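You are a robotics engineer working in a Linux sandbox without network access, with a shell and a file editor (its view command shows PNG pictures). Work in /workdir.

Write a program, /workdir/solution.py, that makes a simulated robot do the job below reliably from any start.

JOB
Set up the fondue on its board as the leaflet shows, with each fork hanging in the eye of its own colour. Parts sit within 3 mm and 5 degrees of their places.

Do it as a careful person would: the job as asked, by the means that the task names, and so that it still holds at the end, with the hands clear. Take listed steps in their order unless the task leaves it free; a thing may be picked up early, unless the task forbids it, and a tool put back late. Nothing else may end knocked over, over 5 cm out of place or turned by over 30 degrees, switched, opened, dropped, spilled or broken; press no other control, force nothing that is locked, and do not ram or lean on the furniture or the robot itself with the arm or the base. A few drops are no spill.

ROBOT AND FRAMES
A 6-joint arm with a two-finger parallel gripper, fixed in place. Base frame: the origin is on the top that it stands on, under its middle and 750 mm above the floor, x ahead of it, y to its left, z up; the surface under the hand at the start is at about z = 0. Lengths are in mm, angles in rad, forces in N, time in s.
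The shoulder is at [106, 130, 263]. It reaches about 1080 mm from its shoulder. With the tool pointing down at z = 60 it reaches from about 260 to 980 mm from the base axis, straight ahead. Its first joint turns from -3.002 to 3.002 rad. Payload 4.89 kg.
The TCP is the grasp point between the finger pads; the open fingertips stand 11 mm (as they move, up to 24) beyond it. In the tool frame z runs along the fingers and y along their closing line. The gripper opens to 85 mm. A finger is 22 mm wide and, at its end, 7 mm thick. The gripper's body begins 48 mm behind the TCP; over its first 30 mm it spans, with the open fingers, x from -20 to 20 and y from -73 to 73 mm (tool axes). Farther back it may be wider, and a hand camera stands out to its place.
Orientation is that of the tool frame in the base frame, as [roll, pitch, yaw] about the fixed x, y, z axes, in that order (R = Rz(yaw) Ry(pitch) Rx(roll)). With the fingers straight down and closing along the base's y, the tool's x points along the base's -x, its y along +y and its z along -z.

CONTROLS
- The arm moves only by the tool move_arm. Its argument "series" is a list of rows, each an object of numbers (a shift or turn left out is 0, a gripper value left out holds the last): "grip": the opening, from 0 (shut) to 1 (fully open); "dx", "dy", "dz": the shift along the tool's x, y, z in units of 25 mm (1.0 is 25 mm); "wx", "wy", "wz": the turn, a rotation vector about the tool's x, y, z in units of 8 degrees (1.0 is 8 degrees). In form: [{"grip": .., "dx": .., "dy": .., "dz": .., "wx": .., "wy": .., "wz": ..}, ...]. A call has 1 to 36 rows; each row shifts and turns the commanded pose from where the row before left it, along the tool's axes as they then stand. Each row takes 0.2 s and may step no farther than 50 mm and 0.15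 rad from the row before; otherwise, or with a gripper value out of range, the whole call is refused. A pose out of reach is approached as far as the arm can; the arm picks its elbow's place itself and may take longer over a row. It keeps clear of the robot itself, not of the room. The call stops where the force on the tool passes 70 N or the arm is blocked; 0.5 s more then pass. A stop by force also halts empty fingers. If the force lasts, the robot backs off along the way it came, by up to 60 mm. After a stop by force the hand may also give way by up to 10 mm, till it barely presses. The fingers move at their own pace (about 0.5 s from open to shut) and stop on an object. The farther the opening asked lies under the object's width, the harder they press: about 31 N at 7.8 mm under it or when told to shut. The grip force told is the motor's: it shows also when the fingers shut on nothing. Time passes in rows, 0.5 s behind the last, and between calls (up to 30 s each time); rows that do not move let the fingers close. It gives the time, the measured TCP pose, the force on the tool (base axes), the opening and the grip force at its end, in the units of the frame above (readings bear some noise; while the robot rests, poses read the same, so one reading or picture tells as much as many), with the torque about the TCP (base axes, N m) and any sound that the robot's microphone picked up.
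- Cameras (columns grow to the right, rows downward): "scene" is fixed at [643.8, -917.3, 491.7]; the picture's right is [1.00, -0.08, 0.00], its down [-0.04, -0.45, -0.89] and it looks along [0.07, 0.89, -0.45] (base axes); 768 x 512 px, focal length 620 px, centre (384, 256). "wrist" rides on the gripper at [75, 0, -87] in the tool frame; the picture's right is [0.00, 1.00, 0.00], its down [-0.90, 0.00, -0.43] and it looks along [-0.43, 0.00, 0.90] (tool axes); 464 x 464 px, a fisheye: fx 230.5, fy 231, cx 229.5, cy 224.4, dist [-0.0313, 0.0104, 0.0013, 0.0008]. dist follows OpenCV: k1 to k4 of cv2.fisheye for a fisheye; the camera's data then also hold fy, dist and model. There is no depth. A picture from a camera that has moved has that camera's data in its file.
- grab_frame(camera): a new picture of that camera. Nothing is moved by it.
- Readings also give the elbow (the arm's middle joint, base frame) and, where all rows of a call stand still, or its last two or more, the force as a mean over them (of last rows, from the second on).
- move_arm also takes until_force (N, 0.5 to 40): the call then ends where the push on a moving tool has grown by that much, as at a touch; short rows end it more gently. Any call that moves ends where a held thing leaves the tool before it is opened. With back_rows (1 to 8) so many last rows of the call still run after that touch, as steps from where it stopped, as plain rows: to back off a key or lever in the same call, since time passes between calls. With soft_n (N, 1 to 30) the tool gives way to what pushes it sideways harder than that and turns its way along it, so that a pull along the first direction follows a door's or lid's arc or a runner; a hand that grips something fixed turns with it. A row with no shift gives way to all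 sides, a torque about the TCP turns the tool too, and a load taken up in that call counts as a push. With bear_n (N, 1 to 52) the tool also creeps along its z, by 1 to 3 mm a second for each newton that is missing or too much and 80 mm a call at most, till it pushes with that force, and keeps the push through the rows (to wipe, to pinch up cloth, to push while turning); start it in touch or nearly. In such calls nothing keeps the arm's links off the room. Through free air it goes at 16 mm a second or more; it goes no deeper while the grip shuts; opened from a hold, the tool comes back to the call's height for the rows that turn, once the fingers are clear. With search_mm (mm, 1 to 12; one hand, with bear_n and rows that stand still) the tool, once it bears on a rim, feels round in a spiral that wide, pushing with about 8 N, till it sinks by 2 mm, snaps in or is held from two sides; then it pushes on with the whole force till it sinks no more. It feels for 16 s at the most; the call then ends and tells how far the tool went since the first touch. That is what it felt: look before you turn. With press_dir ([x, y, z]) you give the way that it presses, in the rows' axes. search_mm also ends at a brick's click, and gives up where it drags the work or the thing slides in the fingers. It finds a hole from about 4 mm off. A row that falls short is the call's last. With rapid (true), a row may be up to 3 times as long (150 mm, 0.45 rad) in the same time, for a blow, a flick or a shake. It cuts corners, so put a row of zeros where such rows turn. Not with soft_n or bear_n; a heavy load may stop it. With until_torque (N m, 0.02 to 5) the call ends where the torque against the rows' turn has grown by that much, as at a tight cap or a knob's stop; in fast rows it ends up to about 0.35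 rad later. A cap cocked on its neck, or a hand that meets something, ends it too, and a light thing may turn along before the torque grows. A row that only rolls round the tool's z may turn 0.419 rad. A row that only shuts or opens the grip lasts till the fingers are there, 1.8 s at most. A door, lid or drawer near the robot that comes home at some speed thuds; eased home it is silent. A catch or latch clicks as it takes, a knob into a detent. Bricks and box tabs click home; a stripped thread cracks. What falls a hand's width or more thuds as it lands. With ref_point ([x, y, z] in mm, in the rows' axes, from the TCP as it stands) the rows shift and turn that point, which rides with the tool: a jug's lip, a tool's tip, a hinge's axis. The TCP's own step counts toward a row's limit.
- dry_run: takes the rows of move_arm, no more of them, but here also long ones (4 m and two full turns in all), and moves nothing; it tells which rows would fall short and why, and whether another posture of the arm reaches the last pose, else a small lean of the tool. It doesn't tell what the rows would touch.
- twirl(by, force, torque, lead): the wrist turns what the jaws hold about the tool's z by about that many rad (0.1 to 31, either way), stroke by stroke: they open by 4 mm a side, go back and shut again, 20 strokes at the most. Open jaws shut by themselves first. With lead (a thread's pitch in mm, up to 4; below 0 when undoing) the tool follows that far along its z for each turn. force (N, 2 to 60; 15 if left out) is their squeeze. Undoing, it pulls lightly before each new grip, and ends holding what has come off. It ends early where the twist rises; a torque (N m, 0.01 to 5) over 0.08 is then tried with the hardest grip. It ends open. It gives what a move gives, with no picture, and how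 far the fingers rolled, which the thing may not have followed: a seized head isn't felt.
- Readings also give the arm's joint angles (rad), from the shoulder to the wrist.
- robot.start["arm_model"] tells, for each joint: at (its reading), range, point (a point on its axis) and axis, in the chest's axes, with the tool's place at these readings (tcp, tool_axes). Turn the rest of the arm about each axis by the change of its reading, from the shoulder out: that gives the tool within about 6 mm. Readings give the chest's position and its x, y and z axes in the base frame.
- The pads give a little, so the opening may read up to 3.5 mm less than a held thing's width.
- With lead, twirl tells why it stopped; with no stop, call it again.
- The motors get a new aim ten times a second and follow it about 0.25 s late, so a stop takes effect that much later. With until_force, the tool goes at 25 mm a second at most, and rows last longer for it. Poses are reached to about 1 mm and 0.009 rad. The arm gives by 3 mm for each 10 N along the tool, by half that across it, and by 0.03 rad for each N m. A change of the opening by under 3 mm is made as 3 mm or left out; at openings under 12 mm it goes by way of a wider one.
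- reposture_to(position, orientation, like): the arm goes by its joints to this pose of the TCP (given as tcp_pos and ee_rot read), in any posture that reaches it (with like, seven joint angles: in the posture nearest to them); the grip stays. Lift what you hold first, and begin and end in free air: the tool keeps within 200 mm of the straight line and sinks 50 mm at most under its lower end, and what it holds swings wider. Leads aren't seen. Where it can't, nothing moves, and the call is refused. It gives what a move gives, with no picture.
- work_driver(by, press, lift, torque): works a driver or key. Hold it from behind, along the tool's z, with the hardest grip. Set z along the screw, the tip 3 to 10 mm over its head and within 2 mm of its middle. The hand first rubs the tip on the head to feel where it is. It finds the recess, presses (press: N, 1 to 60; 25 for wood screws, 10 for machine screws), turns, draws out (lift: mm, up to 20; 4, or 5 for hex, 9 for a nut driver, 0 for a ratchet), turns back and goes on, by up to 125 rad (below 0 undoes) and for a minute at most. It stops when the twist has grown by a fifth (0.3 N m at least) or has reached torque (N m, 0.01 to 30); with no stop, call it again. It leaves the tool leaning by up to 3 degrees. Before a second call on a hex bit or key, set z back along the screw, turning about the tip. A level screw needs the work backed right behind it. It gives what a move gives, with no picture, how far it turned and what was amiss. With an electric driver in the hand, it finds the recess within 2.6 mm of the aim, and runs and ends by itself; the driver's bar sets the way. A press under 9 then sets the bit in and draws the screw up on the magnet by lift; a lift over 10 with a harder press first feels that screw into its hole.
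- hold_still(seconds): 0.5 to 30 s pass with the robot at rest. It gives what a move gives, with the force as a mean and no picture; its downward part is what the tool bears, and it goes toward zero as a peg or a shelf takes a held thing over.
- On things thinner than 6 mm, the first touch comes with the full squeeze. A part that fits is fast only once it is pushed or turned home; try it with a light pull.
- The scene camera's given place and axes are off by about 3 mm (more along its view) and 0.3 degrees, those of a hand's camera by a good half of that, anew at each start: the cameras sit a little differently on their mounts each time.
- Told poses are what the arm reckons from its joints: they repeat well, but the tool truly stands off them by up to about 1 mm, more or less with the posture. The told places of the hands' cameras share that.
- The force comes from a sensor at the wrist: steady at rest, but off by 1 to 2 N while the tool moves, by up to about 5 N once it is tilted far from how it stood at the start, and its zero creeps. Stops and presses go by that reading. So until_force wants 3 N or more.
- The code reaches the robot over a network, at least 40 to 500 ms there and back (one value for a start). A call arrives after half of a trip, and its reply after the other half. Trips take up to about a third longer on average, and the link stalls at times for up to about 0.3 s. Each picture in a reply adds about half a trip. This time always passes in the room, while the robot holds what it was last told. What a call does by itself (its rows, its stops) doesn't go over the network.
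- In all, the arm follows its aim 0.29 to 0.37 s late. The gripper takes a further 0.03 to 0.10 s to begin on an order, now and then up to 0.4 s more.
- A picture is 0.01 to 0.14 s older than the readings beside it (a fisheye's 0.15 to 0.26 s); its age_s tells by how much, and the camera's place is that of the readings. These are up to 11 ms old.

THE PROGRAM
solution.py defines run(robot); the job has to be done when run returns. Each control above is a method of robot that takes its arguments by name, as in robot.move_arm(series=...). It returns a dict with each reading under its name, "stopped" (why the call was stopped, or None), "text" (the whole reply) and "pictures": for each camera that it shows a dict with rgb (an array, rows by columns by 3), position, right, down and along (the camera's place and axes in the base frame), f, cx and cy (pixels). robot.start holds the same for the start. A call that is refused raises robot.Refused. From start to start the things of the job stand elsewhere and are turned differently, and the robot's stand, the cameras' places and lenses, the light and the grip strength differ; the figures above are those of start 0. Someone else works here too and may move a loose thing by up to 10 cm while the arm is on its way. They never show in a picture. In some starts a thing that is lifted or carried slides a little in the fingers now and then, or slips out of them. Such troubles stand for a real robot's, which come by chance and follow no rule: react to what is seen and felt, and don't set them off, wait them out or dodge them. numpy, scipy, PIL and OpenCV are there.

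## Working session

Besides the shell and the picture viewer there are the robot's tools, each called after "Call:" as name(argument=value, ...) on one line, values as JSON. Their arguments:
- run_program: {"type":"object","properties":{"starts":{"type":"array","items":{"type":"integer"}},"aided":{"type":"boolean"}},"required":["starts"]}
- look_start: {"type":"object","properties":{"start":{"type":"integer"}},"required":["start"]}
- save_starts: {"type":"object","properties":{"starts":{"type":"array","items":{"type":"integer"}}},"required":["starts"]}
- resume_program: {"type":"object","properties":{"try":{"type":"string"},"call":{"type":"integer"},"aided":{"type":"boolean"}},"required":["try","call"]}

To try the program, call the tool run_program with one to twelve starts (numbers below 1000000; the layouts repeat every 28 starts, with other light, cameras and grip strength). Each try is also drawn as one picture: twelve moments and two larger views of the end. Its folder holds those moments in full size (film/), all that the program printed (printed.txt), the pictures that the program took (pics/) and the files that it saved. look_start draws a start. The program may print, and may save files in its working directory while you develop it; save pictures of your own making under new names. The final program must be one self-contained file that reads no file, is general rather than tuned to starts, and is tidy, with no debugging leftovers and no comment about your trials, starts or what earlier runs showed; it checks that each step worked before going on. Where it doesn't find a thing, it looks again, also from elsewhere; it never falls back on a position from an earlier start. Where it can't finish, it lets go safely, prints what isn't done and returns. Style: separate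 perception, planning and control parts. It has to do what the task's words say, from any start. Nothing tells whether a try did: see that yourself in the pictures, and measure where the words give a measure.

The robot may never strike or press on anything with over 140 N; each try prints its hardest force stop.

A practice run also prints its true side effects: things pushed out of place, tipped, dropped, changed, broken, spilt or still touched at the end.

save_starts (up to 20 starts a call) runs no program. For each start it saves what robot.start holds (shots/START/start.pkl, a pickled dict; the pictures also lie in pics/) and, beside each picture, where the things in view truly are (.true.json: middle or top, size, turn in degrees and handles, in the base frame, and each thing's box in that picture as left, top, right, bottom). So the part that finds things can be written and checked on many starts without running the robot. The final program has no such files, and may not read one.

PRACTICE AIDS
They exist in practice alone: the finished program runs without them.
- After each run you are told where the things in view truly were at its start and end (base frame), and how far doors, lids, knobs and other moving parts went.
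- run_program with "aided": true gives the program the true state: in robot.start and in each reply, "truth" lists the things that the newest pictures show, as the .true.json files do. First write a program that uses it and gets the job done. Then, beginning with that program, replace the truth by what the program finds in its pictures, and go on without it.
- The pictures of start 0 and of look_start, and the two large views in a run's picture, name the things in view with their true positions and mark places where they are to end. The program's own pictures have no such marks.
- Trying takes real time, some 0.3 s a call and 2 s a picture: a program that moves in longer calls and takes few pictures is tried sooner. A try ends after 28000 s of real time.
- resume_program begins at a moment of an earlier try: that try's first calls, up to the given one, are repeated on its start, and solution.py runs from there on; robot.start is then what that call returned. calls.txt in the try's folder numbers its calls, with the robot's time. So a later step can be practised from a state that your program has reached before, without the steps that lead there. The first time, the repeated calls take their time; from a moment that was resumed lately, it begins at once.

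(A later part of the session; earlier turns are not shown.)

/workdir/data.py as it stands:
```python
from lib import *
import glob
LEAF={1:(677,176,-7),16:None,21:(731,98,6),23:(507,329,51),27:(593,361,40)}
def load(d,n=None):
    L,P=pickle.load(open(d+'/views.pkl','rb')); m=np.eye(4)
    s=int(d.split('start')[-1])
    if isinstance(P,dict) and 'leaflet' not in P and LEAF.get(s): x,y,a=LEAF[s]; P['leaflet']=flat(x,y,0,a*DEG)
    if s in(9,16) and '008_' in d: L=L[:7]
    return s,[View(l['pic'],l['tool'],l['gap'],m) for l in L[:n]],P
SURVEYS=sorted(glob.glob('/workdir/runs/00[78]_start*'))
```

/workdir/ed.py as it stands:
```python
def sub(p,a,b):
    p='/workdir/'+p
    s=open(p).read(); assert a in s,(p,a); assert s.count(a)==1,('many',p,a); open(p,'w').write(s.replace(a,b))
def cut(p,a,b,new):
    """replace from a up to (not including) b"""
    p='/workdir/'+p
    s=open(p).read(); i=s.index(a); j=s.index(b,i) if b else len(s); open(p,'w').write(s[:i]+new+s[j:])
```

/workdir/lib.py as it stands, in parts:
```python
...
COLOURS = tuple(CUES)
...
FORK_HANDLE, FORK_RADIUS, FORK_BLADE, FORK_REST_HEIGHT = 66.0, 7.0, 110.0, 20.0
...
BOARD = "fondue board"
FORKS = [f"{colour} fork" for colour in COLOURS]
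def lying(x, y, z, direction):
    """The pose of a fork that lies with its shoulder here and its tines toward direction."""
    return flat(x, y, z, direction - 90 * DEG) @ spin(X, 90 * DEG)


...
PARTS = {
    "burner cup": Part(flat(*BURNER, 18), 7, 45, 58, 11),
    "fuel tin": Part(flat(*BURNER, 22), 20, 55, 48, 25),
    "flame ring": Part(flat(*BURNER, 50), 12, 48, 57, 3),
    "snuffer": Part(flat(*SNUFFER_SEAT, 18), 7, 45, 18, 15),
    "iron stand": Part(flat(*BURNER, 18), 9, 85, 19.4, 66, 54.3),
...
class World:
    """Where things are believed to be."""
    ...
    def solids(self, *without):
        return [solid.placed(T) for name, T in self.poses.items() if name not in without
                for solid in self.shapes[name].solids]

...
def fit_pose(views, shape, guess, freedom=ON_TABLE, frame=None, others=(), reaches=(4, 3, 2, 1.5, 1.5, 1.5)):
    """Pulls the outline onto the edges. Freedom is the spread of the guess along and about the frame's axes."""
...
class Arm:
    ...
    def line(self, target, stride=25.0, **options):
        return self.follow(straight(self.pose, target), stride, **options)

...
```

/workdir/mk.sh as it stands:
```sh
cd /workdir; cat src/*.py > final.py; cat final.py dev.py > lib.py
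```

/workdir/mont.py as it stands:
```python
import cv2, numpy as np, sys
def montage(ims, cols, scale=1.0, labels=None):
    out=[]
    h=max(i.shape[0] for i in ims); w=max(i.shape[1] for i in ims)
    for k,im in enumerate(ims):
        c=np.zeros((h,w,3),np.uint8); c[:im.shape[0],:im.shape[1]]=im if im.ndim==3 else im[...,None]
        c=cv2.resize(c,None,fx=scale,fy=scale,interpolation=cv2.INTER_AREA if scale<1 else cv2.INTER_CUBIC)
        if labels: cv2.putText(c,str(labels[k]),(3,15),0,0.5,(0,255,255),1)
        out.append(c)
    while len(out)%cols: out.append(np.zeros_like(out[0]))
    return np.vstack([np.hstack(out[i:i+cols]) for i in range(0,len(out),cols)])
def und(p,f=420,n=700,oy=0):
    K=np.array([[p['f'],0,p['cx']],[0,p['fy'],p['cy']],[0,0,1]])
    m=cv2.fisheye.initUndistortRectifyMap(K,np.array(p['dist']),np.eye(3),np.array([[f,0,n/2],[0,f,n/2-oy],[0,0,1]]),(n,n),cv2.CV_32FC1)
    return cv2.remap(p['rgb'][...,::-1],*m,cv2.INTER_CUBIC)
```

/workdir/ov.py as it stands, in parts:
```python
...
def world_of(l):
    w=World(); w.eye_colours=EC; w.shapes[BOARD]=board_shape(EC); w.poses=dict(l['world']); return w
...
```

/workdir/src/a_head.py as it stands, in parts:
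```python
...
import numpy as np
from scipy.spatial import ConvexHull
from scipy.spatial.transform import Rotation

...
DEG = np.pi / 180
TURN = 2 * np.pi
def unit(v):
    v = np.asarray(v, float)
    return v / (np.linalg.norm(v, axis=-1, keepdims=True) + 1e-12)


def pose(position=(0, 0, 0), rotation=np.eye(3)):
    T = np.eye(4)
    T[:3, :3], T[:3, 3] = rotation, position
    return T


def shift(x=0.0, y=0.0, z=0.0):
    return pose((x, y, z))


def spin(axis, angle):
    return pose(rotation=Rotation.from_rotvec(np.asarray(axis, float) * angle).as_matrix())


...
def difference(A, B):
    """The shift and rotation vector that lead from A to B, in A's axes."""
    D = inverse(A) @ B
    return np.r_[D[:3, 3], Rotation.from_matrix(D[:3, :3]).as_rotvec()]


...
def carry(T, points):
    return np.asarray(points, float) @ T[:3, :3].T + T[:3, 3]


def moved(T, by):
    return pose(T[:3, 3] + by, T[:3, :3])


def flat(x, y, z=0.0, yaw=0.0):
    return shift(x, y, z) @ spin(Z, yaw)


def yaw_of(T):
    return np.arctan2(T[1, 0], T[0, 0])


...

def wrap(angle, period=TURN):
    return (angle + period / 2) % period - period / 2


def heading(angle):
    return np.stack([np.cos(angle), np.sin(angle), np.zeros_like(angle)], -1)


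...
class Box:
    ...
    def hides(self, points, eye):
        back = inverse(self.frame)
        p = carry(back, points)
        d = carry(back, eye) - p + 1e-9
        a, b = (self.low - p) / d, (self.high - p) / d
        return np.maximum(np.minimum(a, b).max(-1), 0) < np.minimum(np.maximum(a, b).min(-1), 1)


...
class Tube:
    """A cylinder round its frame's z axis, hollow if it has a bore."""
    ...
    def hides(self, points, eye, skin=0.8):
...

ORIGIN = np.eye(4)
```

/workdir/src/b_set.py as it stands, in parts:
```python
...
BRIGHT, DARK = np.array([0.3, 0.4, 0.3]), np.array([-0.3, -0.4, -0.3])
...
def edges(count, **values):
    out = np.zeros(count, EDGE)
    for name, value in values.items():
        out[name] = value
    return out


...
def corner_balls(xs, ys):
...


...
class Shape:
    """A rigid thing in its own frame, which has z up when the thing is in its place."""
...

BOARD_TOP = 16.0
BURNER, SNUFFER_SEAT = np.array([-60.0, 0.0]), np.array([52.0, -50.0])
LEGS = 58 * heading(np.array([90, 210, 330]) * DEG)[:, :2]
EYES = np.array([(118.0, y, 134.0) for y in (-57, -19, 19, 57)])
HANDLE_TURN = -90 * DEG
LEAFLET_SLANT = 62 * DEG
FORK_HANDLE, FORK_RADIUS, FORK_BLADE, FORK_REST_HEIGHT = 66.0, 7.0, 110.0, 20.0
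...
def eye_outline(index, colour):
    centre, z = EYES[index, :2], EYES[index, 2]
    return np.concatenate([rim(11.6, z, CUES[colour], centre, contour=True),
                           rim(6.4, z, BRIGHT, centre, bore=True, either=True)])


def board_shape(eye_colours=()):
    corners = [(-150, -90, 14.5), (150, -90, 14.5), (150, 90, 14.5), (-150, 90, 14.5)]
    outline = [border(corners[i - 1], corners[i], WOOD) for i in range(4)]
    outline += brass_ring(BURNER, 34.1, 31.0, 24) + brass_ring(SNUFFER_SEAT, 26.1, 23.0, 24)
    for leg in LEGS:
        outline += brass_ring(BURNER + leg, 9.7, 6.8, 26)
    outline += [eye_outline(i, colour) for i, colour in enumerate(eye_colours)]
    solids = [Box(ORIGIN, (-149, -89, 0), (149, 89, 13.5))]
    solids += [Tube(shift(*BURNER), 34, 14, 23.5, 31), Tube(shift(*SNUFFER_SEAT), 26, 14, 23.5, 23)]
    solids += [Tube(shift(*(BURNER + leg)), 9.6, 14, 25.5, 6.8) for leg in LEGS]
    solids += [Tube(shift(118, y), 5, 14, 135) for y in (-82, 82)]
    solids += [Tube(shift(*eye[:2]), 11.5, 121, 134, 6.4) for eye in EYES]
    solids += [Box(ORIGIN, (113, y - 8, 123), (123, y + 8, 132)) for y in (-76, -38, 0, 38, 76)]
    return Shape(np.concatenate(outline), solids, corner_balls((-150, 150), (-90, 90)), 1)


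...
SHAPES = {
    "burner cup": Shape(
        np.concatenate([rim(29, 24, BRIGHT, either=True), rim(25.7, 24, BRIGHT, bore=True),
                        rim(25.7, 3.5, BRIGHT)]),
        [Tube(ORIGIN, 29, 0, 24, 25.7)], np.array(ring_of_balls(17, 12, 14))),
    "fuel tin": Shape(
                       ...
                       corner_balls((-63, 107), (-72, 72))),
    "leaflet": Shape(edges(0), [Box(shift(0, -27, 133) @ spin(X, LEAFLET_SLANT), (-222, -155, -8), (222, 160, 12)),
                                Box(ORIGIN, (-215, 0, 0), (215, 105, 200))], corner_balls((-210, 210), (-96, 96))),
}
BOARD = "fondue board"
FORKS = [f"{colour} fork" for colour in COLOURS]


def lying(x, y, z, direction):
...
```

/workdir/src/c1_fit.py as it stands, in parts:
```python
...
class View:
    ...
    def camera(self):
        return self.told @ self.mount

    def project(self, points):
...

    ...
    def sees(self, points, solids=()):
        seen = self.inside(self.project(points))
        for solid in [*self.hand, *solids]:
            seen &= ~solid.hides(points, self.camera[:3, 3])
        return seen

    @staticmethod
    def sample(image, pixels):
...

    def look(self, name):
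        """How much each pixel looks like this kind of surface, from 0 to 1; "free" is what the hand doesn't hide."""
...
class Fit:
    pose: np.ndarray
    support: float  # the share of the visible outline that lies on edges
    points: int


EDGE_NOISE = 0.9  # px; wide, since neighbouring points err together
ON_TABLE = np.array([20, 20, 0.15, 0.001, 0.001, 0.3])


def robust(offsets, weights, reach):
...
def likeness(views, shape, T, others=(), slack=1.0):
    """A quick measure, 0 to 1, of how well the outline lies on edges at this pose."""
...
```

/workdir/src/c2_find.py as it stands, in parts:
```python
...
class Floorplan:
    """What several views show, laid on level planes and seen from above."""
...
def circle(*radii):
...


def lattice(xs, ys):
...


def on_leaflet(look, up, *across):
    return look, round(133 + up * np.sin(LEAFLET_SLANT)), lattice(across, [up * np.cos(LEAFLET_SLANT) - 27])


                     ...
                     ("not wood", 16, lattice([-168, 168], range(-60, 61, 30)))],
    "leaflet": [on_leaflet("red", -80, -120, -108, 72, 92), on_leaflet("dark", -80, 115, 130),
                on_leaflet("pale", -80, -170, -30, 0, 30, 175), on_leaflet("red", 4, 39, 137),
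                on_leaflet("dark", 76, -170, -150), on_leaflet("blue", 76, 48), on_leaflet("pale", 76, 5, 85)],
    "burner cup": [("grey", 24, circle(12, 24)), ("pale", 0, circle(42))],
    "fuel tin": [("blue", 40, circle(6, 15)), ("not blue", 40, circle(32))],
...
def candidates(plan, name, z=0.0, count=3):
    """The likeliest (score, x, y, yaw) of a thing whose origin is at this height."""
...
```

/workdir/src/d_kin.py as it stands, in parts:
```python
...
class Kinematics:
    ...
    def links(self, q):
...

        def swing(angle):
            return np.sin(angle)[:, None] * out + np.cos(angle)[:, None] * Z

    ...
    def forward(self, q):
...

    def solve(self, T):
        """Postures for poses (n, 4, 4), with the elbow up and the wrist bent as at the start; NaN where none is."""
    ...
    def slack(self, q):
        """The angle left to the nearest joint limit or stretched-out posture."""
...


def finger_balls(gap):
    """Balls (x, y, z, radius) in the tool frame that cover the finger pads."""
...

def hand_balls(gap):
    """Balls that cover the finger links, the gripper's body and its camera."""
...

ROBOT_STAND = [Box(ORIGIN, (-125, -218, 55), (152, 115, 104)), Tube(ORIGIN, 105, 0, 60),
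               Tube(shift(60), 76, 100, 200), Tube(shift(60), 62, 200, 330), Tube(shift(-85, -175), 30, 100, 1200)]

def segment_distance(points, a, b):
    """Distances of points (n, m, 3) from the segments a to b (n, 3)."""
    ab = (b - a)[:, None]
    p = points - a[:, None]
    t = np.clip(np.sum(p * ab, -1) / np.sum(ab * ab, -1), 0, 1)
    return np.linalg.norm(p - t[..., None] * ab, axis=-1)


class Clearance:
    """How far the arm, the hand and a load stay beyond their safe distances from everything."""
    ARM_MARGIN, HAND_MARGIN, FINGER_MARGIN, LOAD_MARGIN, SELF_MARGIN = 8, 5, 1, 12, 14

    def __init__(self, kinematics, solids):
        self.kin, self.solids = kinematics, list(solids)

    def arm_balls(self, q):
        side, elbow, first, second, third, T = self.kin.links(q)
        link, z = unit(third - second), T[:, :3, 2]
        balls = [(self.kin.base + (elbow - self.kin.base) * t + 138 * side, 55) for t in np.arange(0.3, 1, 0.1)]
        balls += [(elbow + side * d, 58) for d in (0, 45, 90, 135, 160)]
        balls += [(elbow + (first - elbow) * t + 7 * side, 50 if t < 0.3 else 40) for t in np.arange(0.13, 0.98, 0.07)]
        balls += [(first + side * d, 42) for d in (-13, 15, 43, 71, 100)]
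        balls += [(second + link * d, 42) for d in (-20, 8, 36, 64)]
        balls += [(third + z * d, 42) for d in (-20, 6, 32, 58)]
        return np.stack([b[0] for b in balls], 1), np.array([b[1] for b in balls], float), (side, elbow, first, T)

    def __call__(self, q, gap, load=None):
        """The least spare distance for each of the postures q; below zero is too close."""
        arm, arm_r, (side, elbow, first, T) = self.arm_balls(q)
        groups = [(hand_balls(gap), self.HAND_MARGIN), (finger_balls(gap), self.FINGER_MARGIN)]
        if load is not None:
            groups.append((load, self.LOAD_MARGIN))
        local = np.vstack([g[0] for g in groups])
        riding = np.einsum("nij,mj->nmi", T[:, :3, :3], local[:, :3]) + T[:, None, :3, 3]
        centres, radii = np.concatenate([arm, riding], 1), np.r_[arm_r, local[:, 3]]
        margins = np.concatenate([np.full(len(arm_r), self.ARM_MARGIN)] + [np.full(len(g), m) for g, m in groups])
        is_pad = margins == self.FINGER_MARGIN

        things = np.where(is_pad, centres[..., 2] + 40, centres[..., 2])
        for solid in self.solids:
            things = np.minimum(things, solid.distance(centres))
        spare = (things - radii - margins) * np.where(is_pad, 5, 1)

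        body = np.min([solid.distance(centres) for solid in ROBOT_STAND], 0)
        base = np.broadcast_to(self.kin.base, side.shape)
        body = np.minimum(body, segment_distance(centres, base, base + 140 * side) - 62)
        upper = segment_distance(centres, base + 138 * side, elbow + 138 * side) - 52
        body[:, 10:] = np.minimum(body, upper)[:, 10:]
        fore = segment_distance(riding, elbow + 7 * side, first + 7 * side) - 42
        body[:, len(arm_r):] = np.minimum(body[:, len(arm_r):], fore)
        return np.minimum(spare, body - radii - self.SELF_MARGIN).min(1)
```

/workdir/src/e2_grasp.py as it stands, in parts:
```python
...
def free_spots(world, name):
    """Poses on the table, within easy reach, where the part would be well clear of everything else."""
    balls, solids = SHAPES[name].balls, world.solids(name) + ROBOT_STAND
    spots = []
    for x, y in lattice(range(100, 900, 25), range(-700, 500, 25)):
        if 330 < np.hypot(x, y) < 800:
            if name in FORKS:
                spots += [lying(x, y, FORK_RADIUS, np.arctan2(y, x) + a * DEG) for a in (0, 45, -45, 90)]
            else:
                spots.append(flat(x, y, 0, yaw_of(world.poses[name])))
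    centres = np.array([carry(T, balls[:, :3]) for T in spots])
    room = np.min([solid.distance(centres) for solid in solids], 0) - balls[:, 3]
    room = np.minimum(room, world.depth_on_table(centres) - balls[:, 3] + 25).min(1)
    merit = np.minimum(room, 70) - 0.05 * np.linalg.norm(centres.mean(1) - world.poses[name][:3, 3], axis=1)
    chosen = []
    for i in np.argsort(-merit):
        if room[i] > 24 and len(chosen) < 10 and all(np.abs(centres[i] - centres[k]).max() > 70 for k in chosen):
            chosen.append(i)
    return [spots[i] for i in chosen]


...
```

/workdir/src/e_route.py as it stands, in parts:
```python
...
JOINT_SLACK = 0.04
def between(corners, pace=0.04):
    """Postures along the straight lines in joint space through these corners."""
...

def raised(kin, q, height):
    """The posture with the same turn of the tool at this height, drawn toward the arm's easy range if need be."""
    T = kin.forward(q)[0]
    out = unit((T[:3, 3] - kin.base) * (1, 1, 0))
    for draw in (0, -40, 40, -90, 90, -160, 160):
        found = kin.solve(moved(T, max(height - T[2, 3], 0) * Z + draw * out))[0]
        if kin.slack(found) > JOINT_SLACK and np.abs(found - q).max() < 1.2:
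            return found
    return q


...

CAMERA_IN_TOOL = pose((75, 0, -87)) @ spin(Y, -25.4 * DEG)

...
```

```bash
cd /workdir && python - <<'E'
from ed import *
sub('src/a_head.py','from scipy.spatial import ConvexHull\n','from scipy.sparse.csgraph import dijkstra\nfrom scipy.spatial import ConvexHull\n')
cut('src/d_kin.py','ROBOT_STAND =','def segment_distance','''ROBOT_PLATE = [Box(ORIGIN, (-125, -218, 55), (152, 115, 104)), Tube(ORIGIN, 105, 0, 60)]
ROBOT_COLUMNS = [Tube(shift(60), 76, 100, 200), Tube(shift(60), 62, 200, 330), Tube(shift(-85, -175), 50, 100, 1200)]


''')
cut('src/d_kin.py','class Clearance:',None,'''class Clearance:
    """How far the arm, the hand and a load stay beyond their safe distances from everything."""
    ARM_MARGIN, HAND_MARGIN, FINGER_MARGIN, LOAD_MARGIN, PLATE_MARGIN, SELF_MARGIN = 8, 5, 1, 12, 14, 30

    def __init__(self, kinematics, solids):
        self.kin, self.solids = kinematics, list(solids)

    def arm_balls(self, q):
        """Centres and radii of balls that cover the upper arm, the forearm and the wrist, and which link each is on."""
        side, elbow, first, second, third, T = self.kin.links(q)
        base, link, z = self.kin.base, unit(third - second), T[:, :3, 2]
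        balls = [(base + (elbow - base) * t + 138 * side, 55, 0) for t in np.arange(0.3, 1, 0.1)]
        balls += [(elbow + side * d, 58, 0) for d in (0, 45, 90, 135, 160)]
        balls += [(elbow + (first - elbow) * t + 7 * side, 42, 1) for t in np.arange(0.13, 0.98, 0.07)]
        balls += [(first + side * d, 42, 2) for d in (-13, 15, 43, 71, 100)]
        balls += [(second + link * d, 42, 2) for d in (-20, 8, 36, 64)]
        balls += [(third + z * d, 42, 2) for d in (-20, 6, 32, 58)]
        centres, radii, links = zip(*balls)
        return np.stack(centres, 1), np.array(radii, float), np.array(links), (side, elbow, first, T)

    def __call__(self, q, gap, load=None):
        """The least spare distance for each of the postures q; below zero is too close."""
        arm, arm_radii, links, (side, elbow, first, T) = self.arm_balls(q)
        groups = [(hand_balls(gap), self.HAND_MARGIN), (finger_balls(gap), self.FINGER_MARGIN)]
        if load is not None:
            groups.append((load, self.LOAD_MARGIN))
        local = np.vstack([balls for balls, _ in groups])
        riding = np.einsum("nij,mj->nmi", T[:, :3, :3], local[:, :3]) + T[:, None, :3, 3]
        centres, radii = np.concatenate([arm, riding], 1), np.r_[arm_radii, local[:, 3]]
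        margins = np.concatenate([np.full(len(links), self.ARM_MARGIN)] + [np.full(len(g), m) for g, m in groups])
        links = np.r_[links, np.full(len(local), 3)]
        is_pad = margins == self.FINGER_MARGIN

        things = np.where(is_pad, centres[..., 2] + 40, centres[..., 2])
        low = centres[..., 2] - radii < 330
        things[low] = np.minimum(things[low], nearest(self.solids, centres[low]))
        spare = (things - radii - margins) * np.where(is_pad, 5, 1)

        base = np.broadcast_to(self.kin.base, side.shape)
        plate = nearest(ROBOT_PLATE, centres) - self.PLATE_MARGIN
        column = np.minimum(nearest(ROBOT_COLUMNS, centres), segment_distance(centres, base, base + 140 * side) - 62)
        upper = segment_distance(centres, base + 138 * side, elbow + 138 * side) - 52
        fore = segment_distance(centres, elbow + 7 * side, first + 7 * side) - 42
        itself = np.min([np.where(links > k, distance, np.inf) for k, distance in enumerate((column, upper, fore))], 0)
        return np.minimum(spare, np.minimum(plate, itself - self.SELF_MARGIN) - radii).min(1)
''')
sub('src/a_head.py','''ORIGIN = np.eye(4)
''','''def nearest(solids, points):
    """The distance of each point from the nearest of the solids."""
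    distance = np.full(points.shape[:-1], np.inf)
    for solid in solids:
        distance = np.minimum(distance, solid.distance(points))
    return distance


ORIGIN = np.eye(4)
''')
sub('src/a_head.py','''def wrap(''','''def swing(a, b):
    """The least rotation that turns direction a into b."""
    axis = np.cross(a, b)
    return spin(unit(axis) if np.linalg.norm(axis) > 1e-9 else X, np.arctan2(np.linalg.norm(axis), a @ b))


def wrap(''')
s=open('src/d_kin.py').read().replace('def swing(angle)','def raised(angle)').replace('swing(','raised('); open('src/d_kin.py','w').write(s)
cut('src/e_route.py','def raised(','CAMERA_IN_TOOL','''def waypoints(kin, start, goal, upright):
    """Postures over and round the direct way from start to goal."""
    tools = []
    for share in np.linspace(0, 1, 5):
        q = start + share * (goal - start)
        T = kin.forward(q)[0]
        if upright is not None:
            T = pose(T[:3, 3], swing(T[:3, :3] @ upright, Z)[:3, :3] @ T[:3, :3])
        out = unit((T[:3, 3] - kin.base) * (1, 1, 0))
        heights = [T[2, 3]] + [z for z in (110, 160, 220, 290, 360, 440) if z > T[2, 3] + 20]
        tools += [moved(T, (z - T[2, 3]) * Z + draw * out) for z in heights for draw in (0, -60, 60, -150, 150)]
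        if upright is None:
            tools.append(kin.forward(np.r_[q[0], 0.1, 1.65, 1.75, np.pi / 2, q[5]])[0])
    q = kin.solve(np.array(tools))
    return q[kin.slack(q) > JOINT_SLACK]


def plan_route(clearance, start, goal, gap, load=None, upright=None):
    """Postures from start to goal that keep clear of everything, or None.

    Upright is a direction in the tool frame that has to keep pointing up."""
    kin, ends = clearance.kin, np.array([start, goal])
    end_places, end_spare = kin.forward(ends)[:, :3, 3], clearance(ends, gap, load) - 1

    def penalties(q):
        """Close to its ends a route may be as tight as they are."""
        tools = kin.forward(q)
        eased = (end_spare + 0.15 * np.linalg.norm(tools[:, None, :3, 3] - end_places, axis=-1)).min(1)
        spare = clearance(q, gap, load)
        fine = spare > np.minimum(eased, 4) - 1
        if upright is not None:
            fine &= tools[:, 2, :3] @ upright > np.cos(15 * DEG)
        return np.where(fine, 25 * np.maximum(np.minimum(eased, 18) - spare, 0), np.inf)

    nodes = waypoints(kin, start, goal, upright)
    nodes = np.vstack([ends, nodes[penalties(nodes) < 200]]) if len(nodes) else ends
    places = kin.forward(nodes)[:, :3, 3]
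    costs = 30 + np.linalg.norm(places[:, None] - places, axis=-1) + 60 * np.abs(nodes[:, None] - nodes).max(-1)
    checked = set()
    while len(checked) < 900:
        total, before = dijkstra(costs, indices=0, return_predecessors=True)
        if np.isinf(total[1]):
            break
        stops = [1]
        while stops[0]:
            stops.insert(0, before[stops[0]])
        fresh = [leg for leg in zip(stops, stops[1:]) if leg not in checked]
        if not fresh:
            return between(nodes[stops])
        for a, b in fresh:
            costs[a, b] += penalties(between(nodes[[a, b]], 0.05)).max()
        checked.update(fresh)
    return None


''')
sub('src/e2_grasp.py','world.solids(name) + ROBOT_STAND','world.solids(name) + ROBOT_PLATE')
sub('src/e2_grasp.py','np.min([solid.distance(centres) for solid in solids], 0) - balls[:, 3]','nearest(solids, centres) - balls[:, 3]')
# leaflet with an outline
sub('src/b_set.py','''    "leaflet": Shape(edges(0), [Box(shift(0, -27, 133) @ spin(X, LEAFLET_SLANT), (-222, -155, -8), (222, 160, 12)),
                                Box(ORIGIN, (-215, 0, 0), (215, 105, 200))], corner_balls((-210, 210), (-96, 96))),
''','''    "leaflet": Shape(
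        np.concatenate([printed((56, -124), (150, -124), (150, -67.5), (56, -67.5), (56, -124)),
                        printed((-100, 39), (105, 39)),
                        printed((-195, 75), (-137, 49), (-105, 80), (-161, 100), (-195, 75))]),
        [Box(LEAFLET_FACE, (-214, -150, -12), (214, 157, -0.5)), Box(ORIGIN, (-150, 14, 0), (150, 105, 180))],
        corner_balls((-210, 210), (-96, 96))),
''')
sub('src/b_set.py','LEAFLET_SLANT = 62 * DEG','LEAFLET_FACE = shift(0, -27, 133) @ spin(X, 62 * DEG)')
sub('src/b_set.py','''def board_shape(''','''def printed(*corners):
    """The edge of a picture on the leaflet; the picture lies to the left of the way through these corners."""
    points, normal = carry(LEAFLET_FACE, np.pad(corners, ((0, 0), (0, 1)))), LEAFLET_FACE[:3, 2]
    return np.concatenate([edges(12, at=np.linspace(a, b, 14)[1:-1], along=unit(b - a), cap=normal, cue=DARK,
                                 wall=np.cross(unit(b - a), normal)) for a, b in zip(points, points[1:])])


def board_shape(''')
sub('src/b_set.py','BOARD_TOP = 16.0','BOARD_TOP = 18.0')
sub('src/b_set.py','(118.0, y, 134.0)','(118.0, y, 135.0)')
sub('src/b_set.py','centre, z = EYES[index, :2], EYES[index, 2]','centre, z = EYES[index, :2], EYES[index, 2] - 1')
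sub('src/c2_find.py','''    return look, round(133 + up * np.sin(LEAFLET_SLANT)), lattice(across, [up * np.cos(LEAFLET_SLANT) - 27])''','''    _, y, z = carry(LEAFLET_FACE, (0, up, 0))
    return look, round(z), lattice(across, [y])''')
cut('src/c2_find.py','    "leaflet": [on_leaflet','    "burner cup": [','''    "leaflet": [on_leaflet("red", -88, -118, -106, 75, 93), on_leaflet("dark", -88, -112, 84, 115, 130),
                on_leaflet("pale", -88, -175, -20, 10, 35, 175), on_leaflet("not pale", 62, -150, -80, -20, 20, 85),
                on_leaflet("pale", 134, -20, 30, 80, 130)],
''')
E
sh mk.sh; cat > t15.py <<'E'
from data import *
for d in SURVEYS:
    s,V,P=load(d,6)
    plan=Floorplan(V,(-100,-900),(1300,700),5); out=[]
    for sc,x,y,a in candidates(plan,'leaflet',0,3):
        f=fit_pose(V,SHAPES['leaflet'],flat(x,y,0,a),reaches=(5,4,3,2,1.5,1.5))
        e=difference(P['leaflet'],f.pose)[[0,1,5]]*(1,1,57) if 'leaflet' in P else f.pose[:2,3]
        out.append(f"{sc:.2f} {f.support:.2f}/{f.points} {e.round()}")
    print(s,' | '.join(out))
E
python t15.py
```

```text
11 0.43 0.76/127 [-3.  1. -0.] | 0.15 0.09/36 [  82. -170.  119.] | 0.09 0.06/186 [-657. -141.  160.]
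2 0.13 0.50/217 [ 1.  1. -1.] | 0.08 0.19/77 [-350. -393.  -92.] | 0.08 0.06/162 [-457. -156.  123.]
1 0.24 0.61/164 [-1. -2. -0.] | 0.13 0.07/182 [-404. -415. -136.] | 0.12 0.07/171 [-405. -454. -148.]
12 0.36 0.60/153 [-0.  3. -1.] | 0.13 0.10/225 [-418. -359. -133.] | 0.11 0.07/152 [-457. -350. -175.]
16 0.25 0.68/184 [ 632. -141.] | 0.09 0.07/183 [ 115. -296.] | 0.09 0.11/60 [ 122. -180.]
21 0.13 0.09/181 [-534. -246. -153.] | 0.12 0.60/195 [ 0.  1. -1.] | 0.10 0.06/143 [-531. -202.  174.]
23 0.16 0.60/130 [-2.  4. -1.] | 0.09 0.05/176 [-542.  -98.  153.] | 0.09 0.08/233 [-516. -121.  161.]
25 0.16 0.65/161 [ 1.  2. -0.] | 0.09 0.08/157 [-462. -227.  147.] | 0.07 0.10/155 [ 63.  45. -39.]
27 0.19 0.88/108 [-4.  1. -0.] | 0.10 0.06/48 [ 156. -172.  153.] | 0.09 0.22/83 [ 27.  21. -19.]
9 0.24 0.72/190 [-3.  1. -1.] | 0.14 0.18/60 [-444. -179.  -27.] | 0.09 0.22/60 [-409. -160.  -44.]
```

```bash
cd /workdir && python - <<'E'
from ed import *
s=open('src/c2_find.py').read()
s+='''

def best_views(views, point, count=4):
    """The nearest of the views that have this point in sight."""
    seeing = [view for view in views if view.sees(np.array([point]))[0]]
    return sorted(seeing, key=lambda view: np.linalg.norm(view.camera[:3, 3] - point))[:count]


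def fits_at(views, world, name, x, y, z, yaw):
    """Fits of a thing that begin at a candidate; they try the turns that the signs leave open."""
    shape, others = world.shapes[name], world.solids(name)
    views = best_views(views, np.array([x, y, z + 20]), 6 if name in (BOARD, "leaflet") else 4)
    if name in FORKS:
        guesses = [lying(x, y, z, yaw), lying(*((x, y, z) - FORK_HANDLE * heading(yaw)), yaw + np.pi)]
    elif name == BOARD:
        guesses = [flat(x, y, z, yaw), flat(x, y, z, yaw + np.pi)]
    elif name in PARTS and shape.symmetry:
        T = fit_pose(views, shape, flat(x, y, z), others=others).pose
        guesses = [max((T @ spin(Z, turn) for turn in np.arange(0, TURN / shape.symmetry, 5 * DEG)),
                       key=lambda guess: likeness(views, shape, guess, others))]
    else:
        guesses = [flat(x, y, z, yaw)]
    return [fit_pose(views, shape, guess, others=others) for guess in guesses]


def overlaps(world, name, T):
    """Whether a part at this pose would be inside another thing."""
    balls = world.shapes[name].balls
    return name in PARTS and (nearest(world.solids(name), carry(T, balls[:, :3])) < 0.15 * balls[:, 3]).mean() > 0.1


def find(plan, world, name, levels=(0.0,)):
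    """Fits of a thing that stands at one of these heights in the floorplan; the best come first."""
    fits = [fit for z in levels for _, x, y, yaw in candidates(plan, name, z, 4)
            for fit in fits_at(plan.views, world, name, x, y, z, yaw) if not overlaps(world, name, fit.pose)]
    return sorted(fits, key=lambda fit: -fit.merit)


def read_eye_colours(views, board):
    """The colours of the board's eyes, in their order along it."""
    score = np.zeros((len(EYES), len(COLOURS)))
    for i, eye in enumerate(EYES):
        points = carry(board, eye + np.pad(circle(9.5), ((0, 0), (0, 1))) - 2 * Z)
        for view in views:
            pixels, seen = view.project(points)[None], view.sees(points)
            score[i] += [np.sum(view.sample(view.look(colour), pixels)[0] * seen) for colour in COLOURS]
    return [COLOURS[k] for k in linear_sum_assignment(score, maximize=True)[1]]
'''
open('src/c2_find.py','w').write(s)
sub('src/a_head.py','from scipy.sparse.csgraph','from scipy.optimize import linear_sum_assignment\nfrom scipy.sparse.csgraph')
sub('src/c1_fit.py','''    points: int

''','''    points: int

    @property
    def merit(self):
        return self.support * self.points / (self.points + 15)

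''')
# cull solids that cannot hide the shape
sub('src/c1_fit.py','''        for solid in [*self.hand, *solids]:
            seen &= ~solid.hides(points, self.camera[:3, 3])
        return seen''','''        for solid in [*self.hand, *solids]:
            if seen.any():
                seen &= ~solid.hides(points, self.camera[:3, 3])
        return seen''')
E
sh mk.sh; cat > t16.py <<'E'
from data import *
import time
ORDER=[BOARD,'leaflet','pot lid','fondue pot','iron stand',*FORKS,'fuel tin','flame ring','snuffer','burner cup']
for d in SURVEYS:
    s,V,P=load(d,6); t=time.time(); w=World(); out=[]
    coarse=Floorplan(V,(-100,-900),(1300,700),5); fine=Floorplan(V,(0,-800),(1200,550),2)
    for n in ORDER:
        F=find(coarse if n in(BOARD,'leaflet') else fine,w,n,(20,) if n in FORKS else (0,))
        lab=n.split()[0 if 'fork' in n else -1]
        if not F: out.append(lab+' none'); continue
        w.poses[n]=F[0].pose
        if n not in P: continue
        def err(f):
            e=np.linalg.norm((f.pose-P[n])[:3,3]); sym=w.shapes[n].symmetry
            a=np.arccos(np.clip(f.pose[:3,2]@P[n][:3,2],-1,1)) if n in FORKS else abs(wrap(yaw_of(f.pose)-yaw_of(P[n]),TURN/sym)) if sym else 0
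            return e+a*60
        good=[f.merit for f in F if err(f)<12]+[0]; bad=[f.merit for f in F if err(f)>=12]+[0]
        out.append(f"{lab} {100*good[0]:.0f}/{100*bad[0]:.0f}"+('!!' if bad[0]>=good[0] else ''))
    print(s,' '.join(out),''.join(c[0] for c in read_eye_colours(V,w.poses[BOARD])),f'{time.time()-t:.0f}s',flush=True)
E
python t16.py
```

```text
11 board 68/17 leaflet 68/6 lid 89/12 pot 64/14 stand 86/20 red 66/55 yellow 68/57 green 67/49 blue 52/44 tin 55/0 ring 75/13 snuffer 73/32 cup 58/49 rygb 9s
2 board 75/27 leaflet 25/16 lid 55/13 pot 56/9 stand 80/14 red 55/52 yellow 56/43 green 52/42 blue 53/45 tin 48/18 ring 66/18 snuffer 51/41 cup 55/20 rygb 11s
1 board 48/11 leaflet 57/7 lid 55/13 pot 39/21 stand 58/13 red 42/29 yellow 48/35 green 56/31 blue 47/28 tin 45/0 ring 46/16 snuffer 38/34 cup 42/20 rygb 11s
12 board 57/12 leaflet 56/11 lid 55/15 pot 47/17 stand 76/14 red 59/47 yellow 51/37 green 53/35 blue 54/39 tin 45/0 ring 60/15 snuffer 52/41 cup 49/20 rygb 12s
16 board 75/20 lid 87/6 pot 54/10 stand 80/18 red 0/13!! yellow 74/46 green 0/18!! blue 43/23 tin 61/23 ring 77/13 snuffer 58/36 cup 61/25 rygb 10s
21 board 74/27 leaflet 69/14 lid 61/11 pot 60/12 stand 83/13 red 59/41 yellow 63/39 green 54/37 blue 56/46 tin 61/7 ring 74/13 snuffer 64/37 cup 56/51 rygb 11s
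23 board 93/15 leaflet 54/7 lid 86/16 pot 55/13 stand 91/24 red 73/48 yellow 68/38 green 76/46 blue 82/54 tin 51/0 ring 73/15 snuffer 73/37 cup 58/16 rygb 9s
25 board 65/13 leaflet 57/11 lid 44/15 pot 34/0 stand 70/17 red 65/45 yellow 48/29 green 55/42 blue 65/42 tin 41/24 ring 37/16 snuffer 0/0!! cup 47/0 rygb 9s
27 board 90/17 leaflet 83/13 lid 88/11 pot 61/13 stand 92/13 red 72/55 yellow 64/39 green 70/49 blue 75/49 tin 61/20 ring 67/19 snuffer 62/38 cup 60/21 rygb 9s
9 board 76/16 leaflet 67/18 lid 84/10 pot 62/20 stand 82/14 red 0/23!! yellow 69/51 green 0/23!! blue 0/16!! tin 53/27 ring 80/14 snuffer 67/35 cup 59/50 rygb 7s
```

```bash
cd /workdir && python - <<'E'
from ov import *
L,V=views('011_start22')
print([(i,l['held']) for i,l in enumerate(L) if l['held'] in FORKS])
E
python ov.py 011_start22 100 53:red 54:red 56 57 58 59:red
```

```text
[(62, 'red fork'), (63, 'red fork'), (64, 'red fork'), (69, 'yellow fork'), (70, 'yellow fork'), (71, 'yellow fork'), (76, 'yellow fork'), (77, 'yellow fork'), (78, 'yellow fork'), (83, 'green fork'), (84, 'green fork'), (85, 'green fork'), (90, 'blue fork'), (91, 'blue fork'), (92, 'blue fork'), (97, 'blue fork'), (98, 'blue fork'), (99, 'blue fork')]Traceback (most recent call last):
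  File "/workdir/ov.py", line 29, in <module>
    ims.append(overlay(V[i],[(w.shapes[n],T,w.solids(n)),(w.shapes[BOARD],w.poses[BOARD],w.solids(BOARD))],half=half,scale=scale)); lab.append(a)
                              ~~~~~~~~^^^
KeyError: None
```

View /workdir/v/a.png

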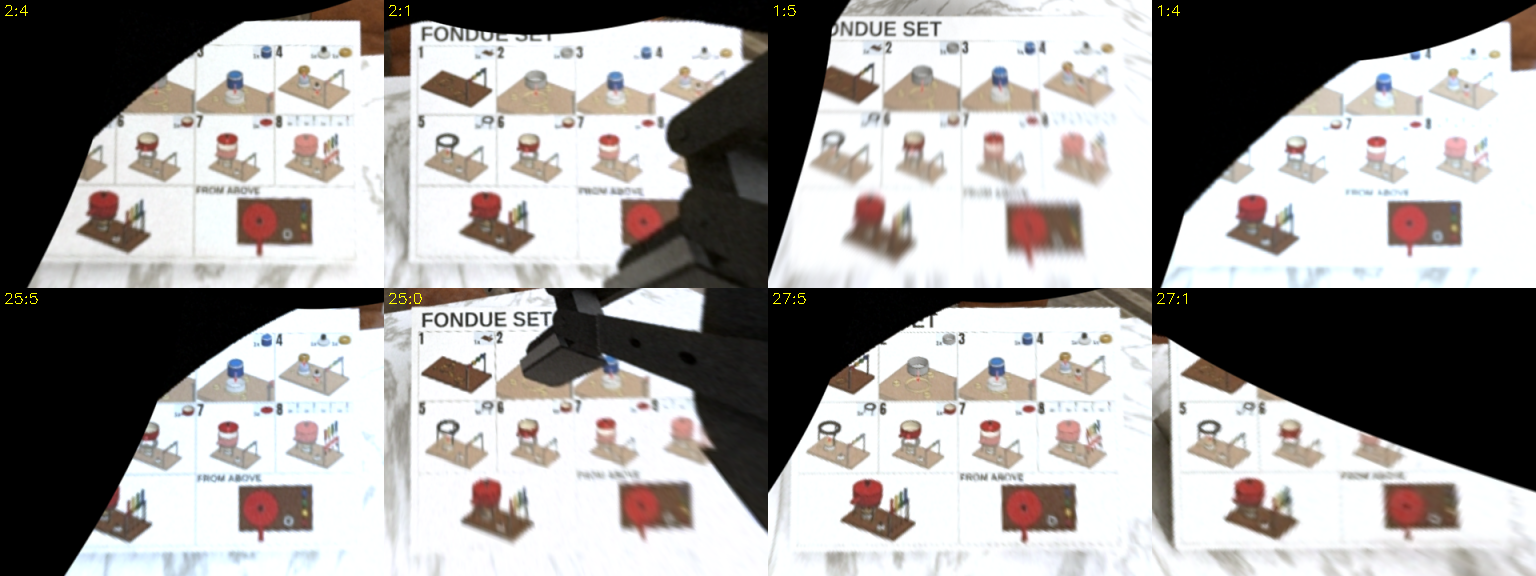

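```bash
cd /workdir && python ov.py 011_start22 100 59:red 60:red 62 63 64 65:red
```

```text
(no output)
```

View /workdir/v/a.png

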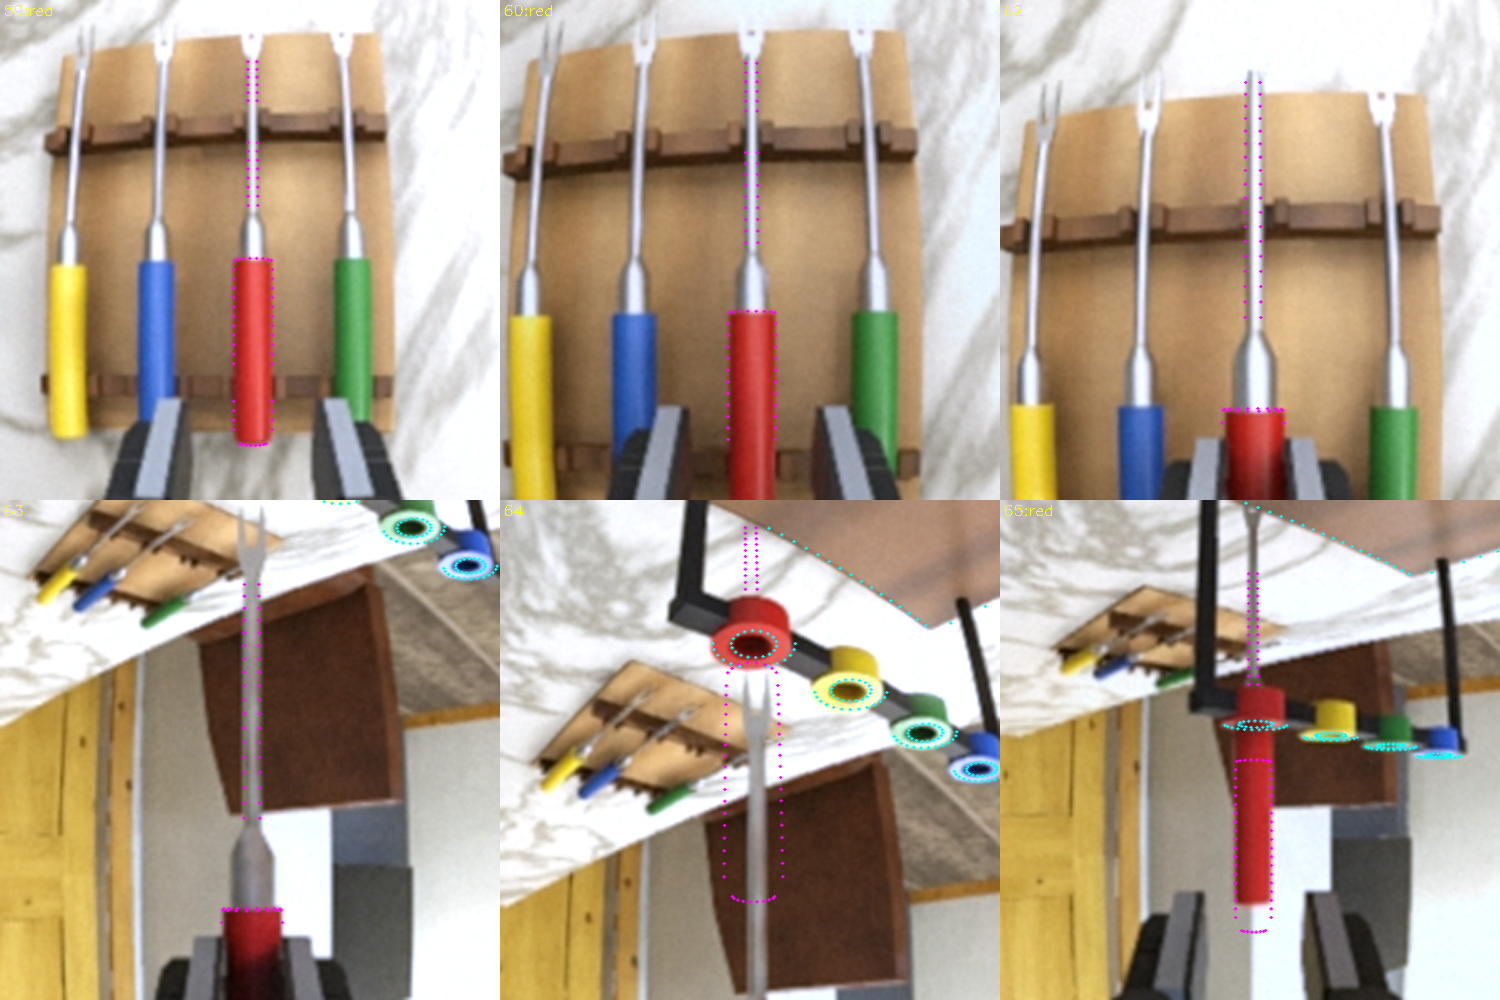

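```bash
cd /workdir && cat > t17.py <<'E'
from ov import *
ims=[]
for d,idx in(('011_start22',(60,63,84,85)),('011_start27',None),('011_start2',None)):
    L,V=views(d)
    if idx is None: idx=[i for i,l in enumerate(L) if l['held'] in FORKS][1:9:3]
    for i in idx:
        l=L[i]; T=l['tool']@l['in_hand'] if l['held'] else world_of(L[i+1]).poses['red fork']
        a,b=np.meshgrid(np.arange(-12,12,0.125),np.arange(10,-120,-0.125))
        px=V[i].project(carry(T,np.stack([a,0*a,b],-1))).astype(np.float32)
        im=cv2.remap(V[i].rgb,px[...,0],px[...,1],cv2.INTER_CUBIC).clip(0,255)[...,::-1].astype(np.uint8).copy()
        for z in range(0,-120,-10): cv2.line(im,(0,(10-z)*8),(30,(10-z)*8),(255,0,255)); cv2.putText(im,str(z),(0,(10-z)*8-2),0,0.4,(255,0,255))
        for x in(-4,4): 
            for y in range(0,1040,16): im[y,(12+x)*8]=(0,0,255)
        ims.append(im)
cv2.imwrite('v/a.png',montage(ims,10,0.8))
E
python t17.py
```

```text
(no output)
```

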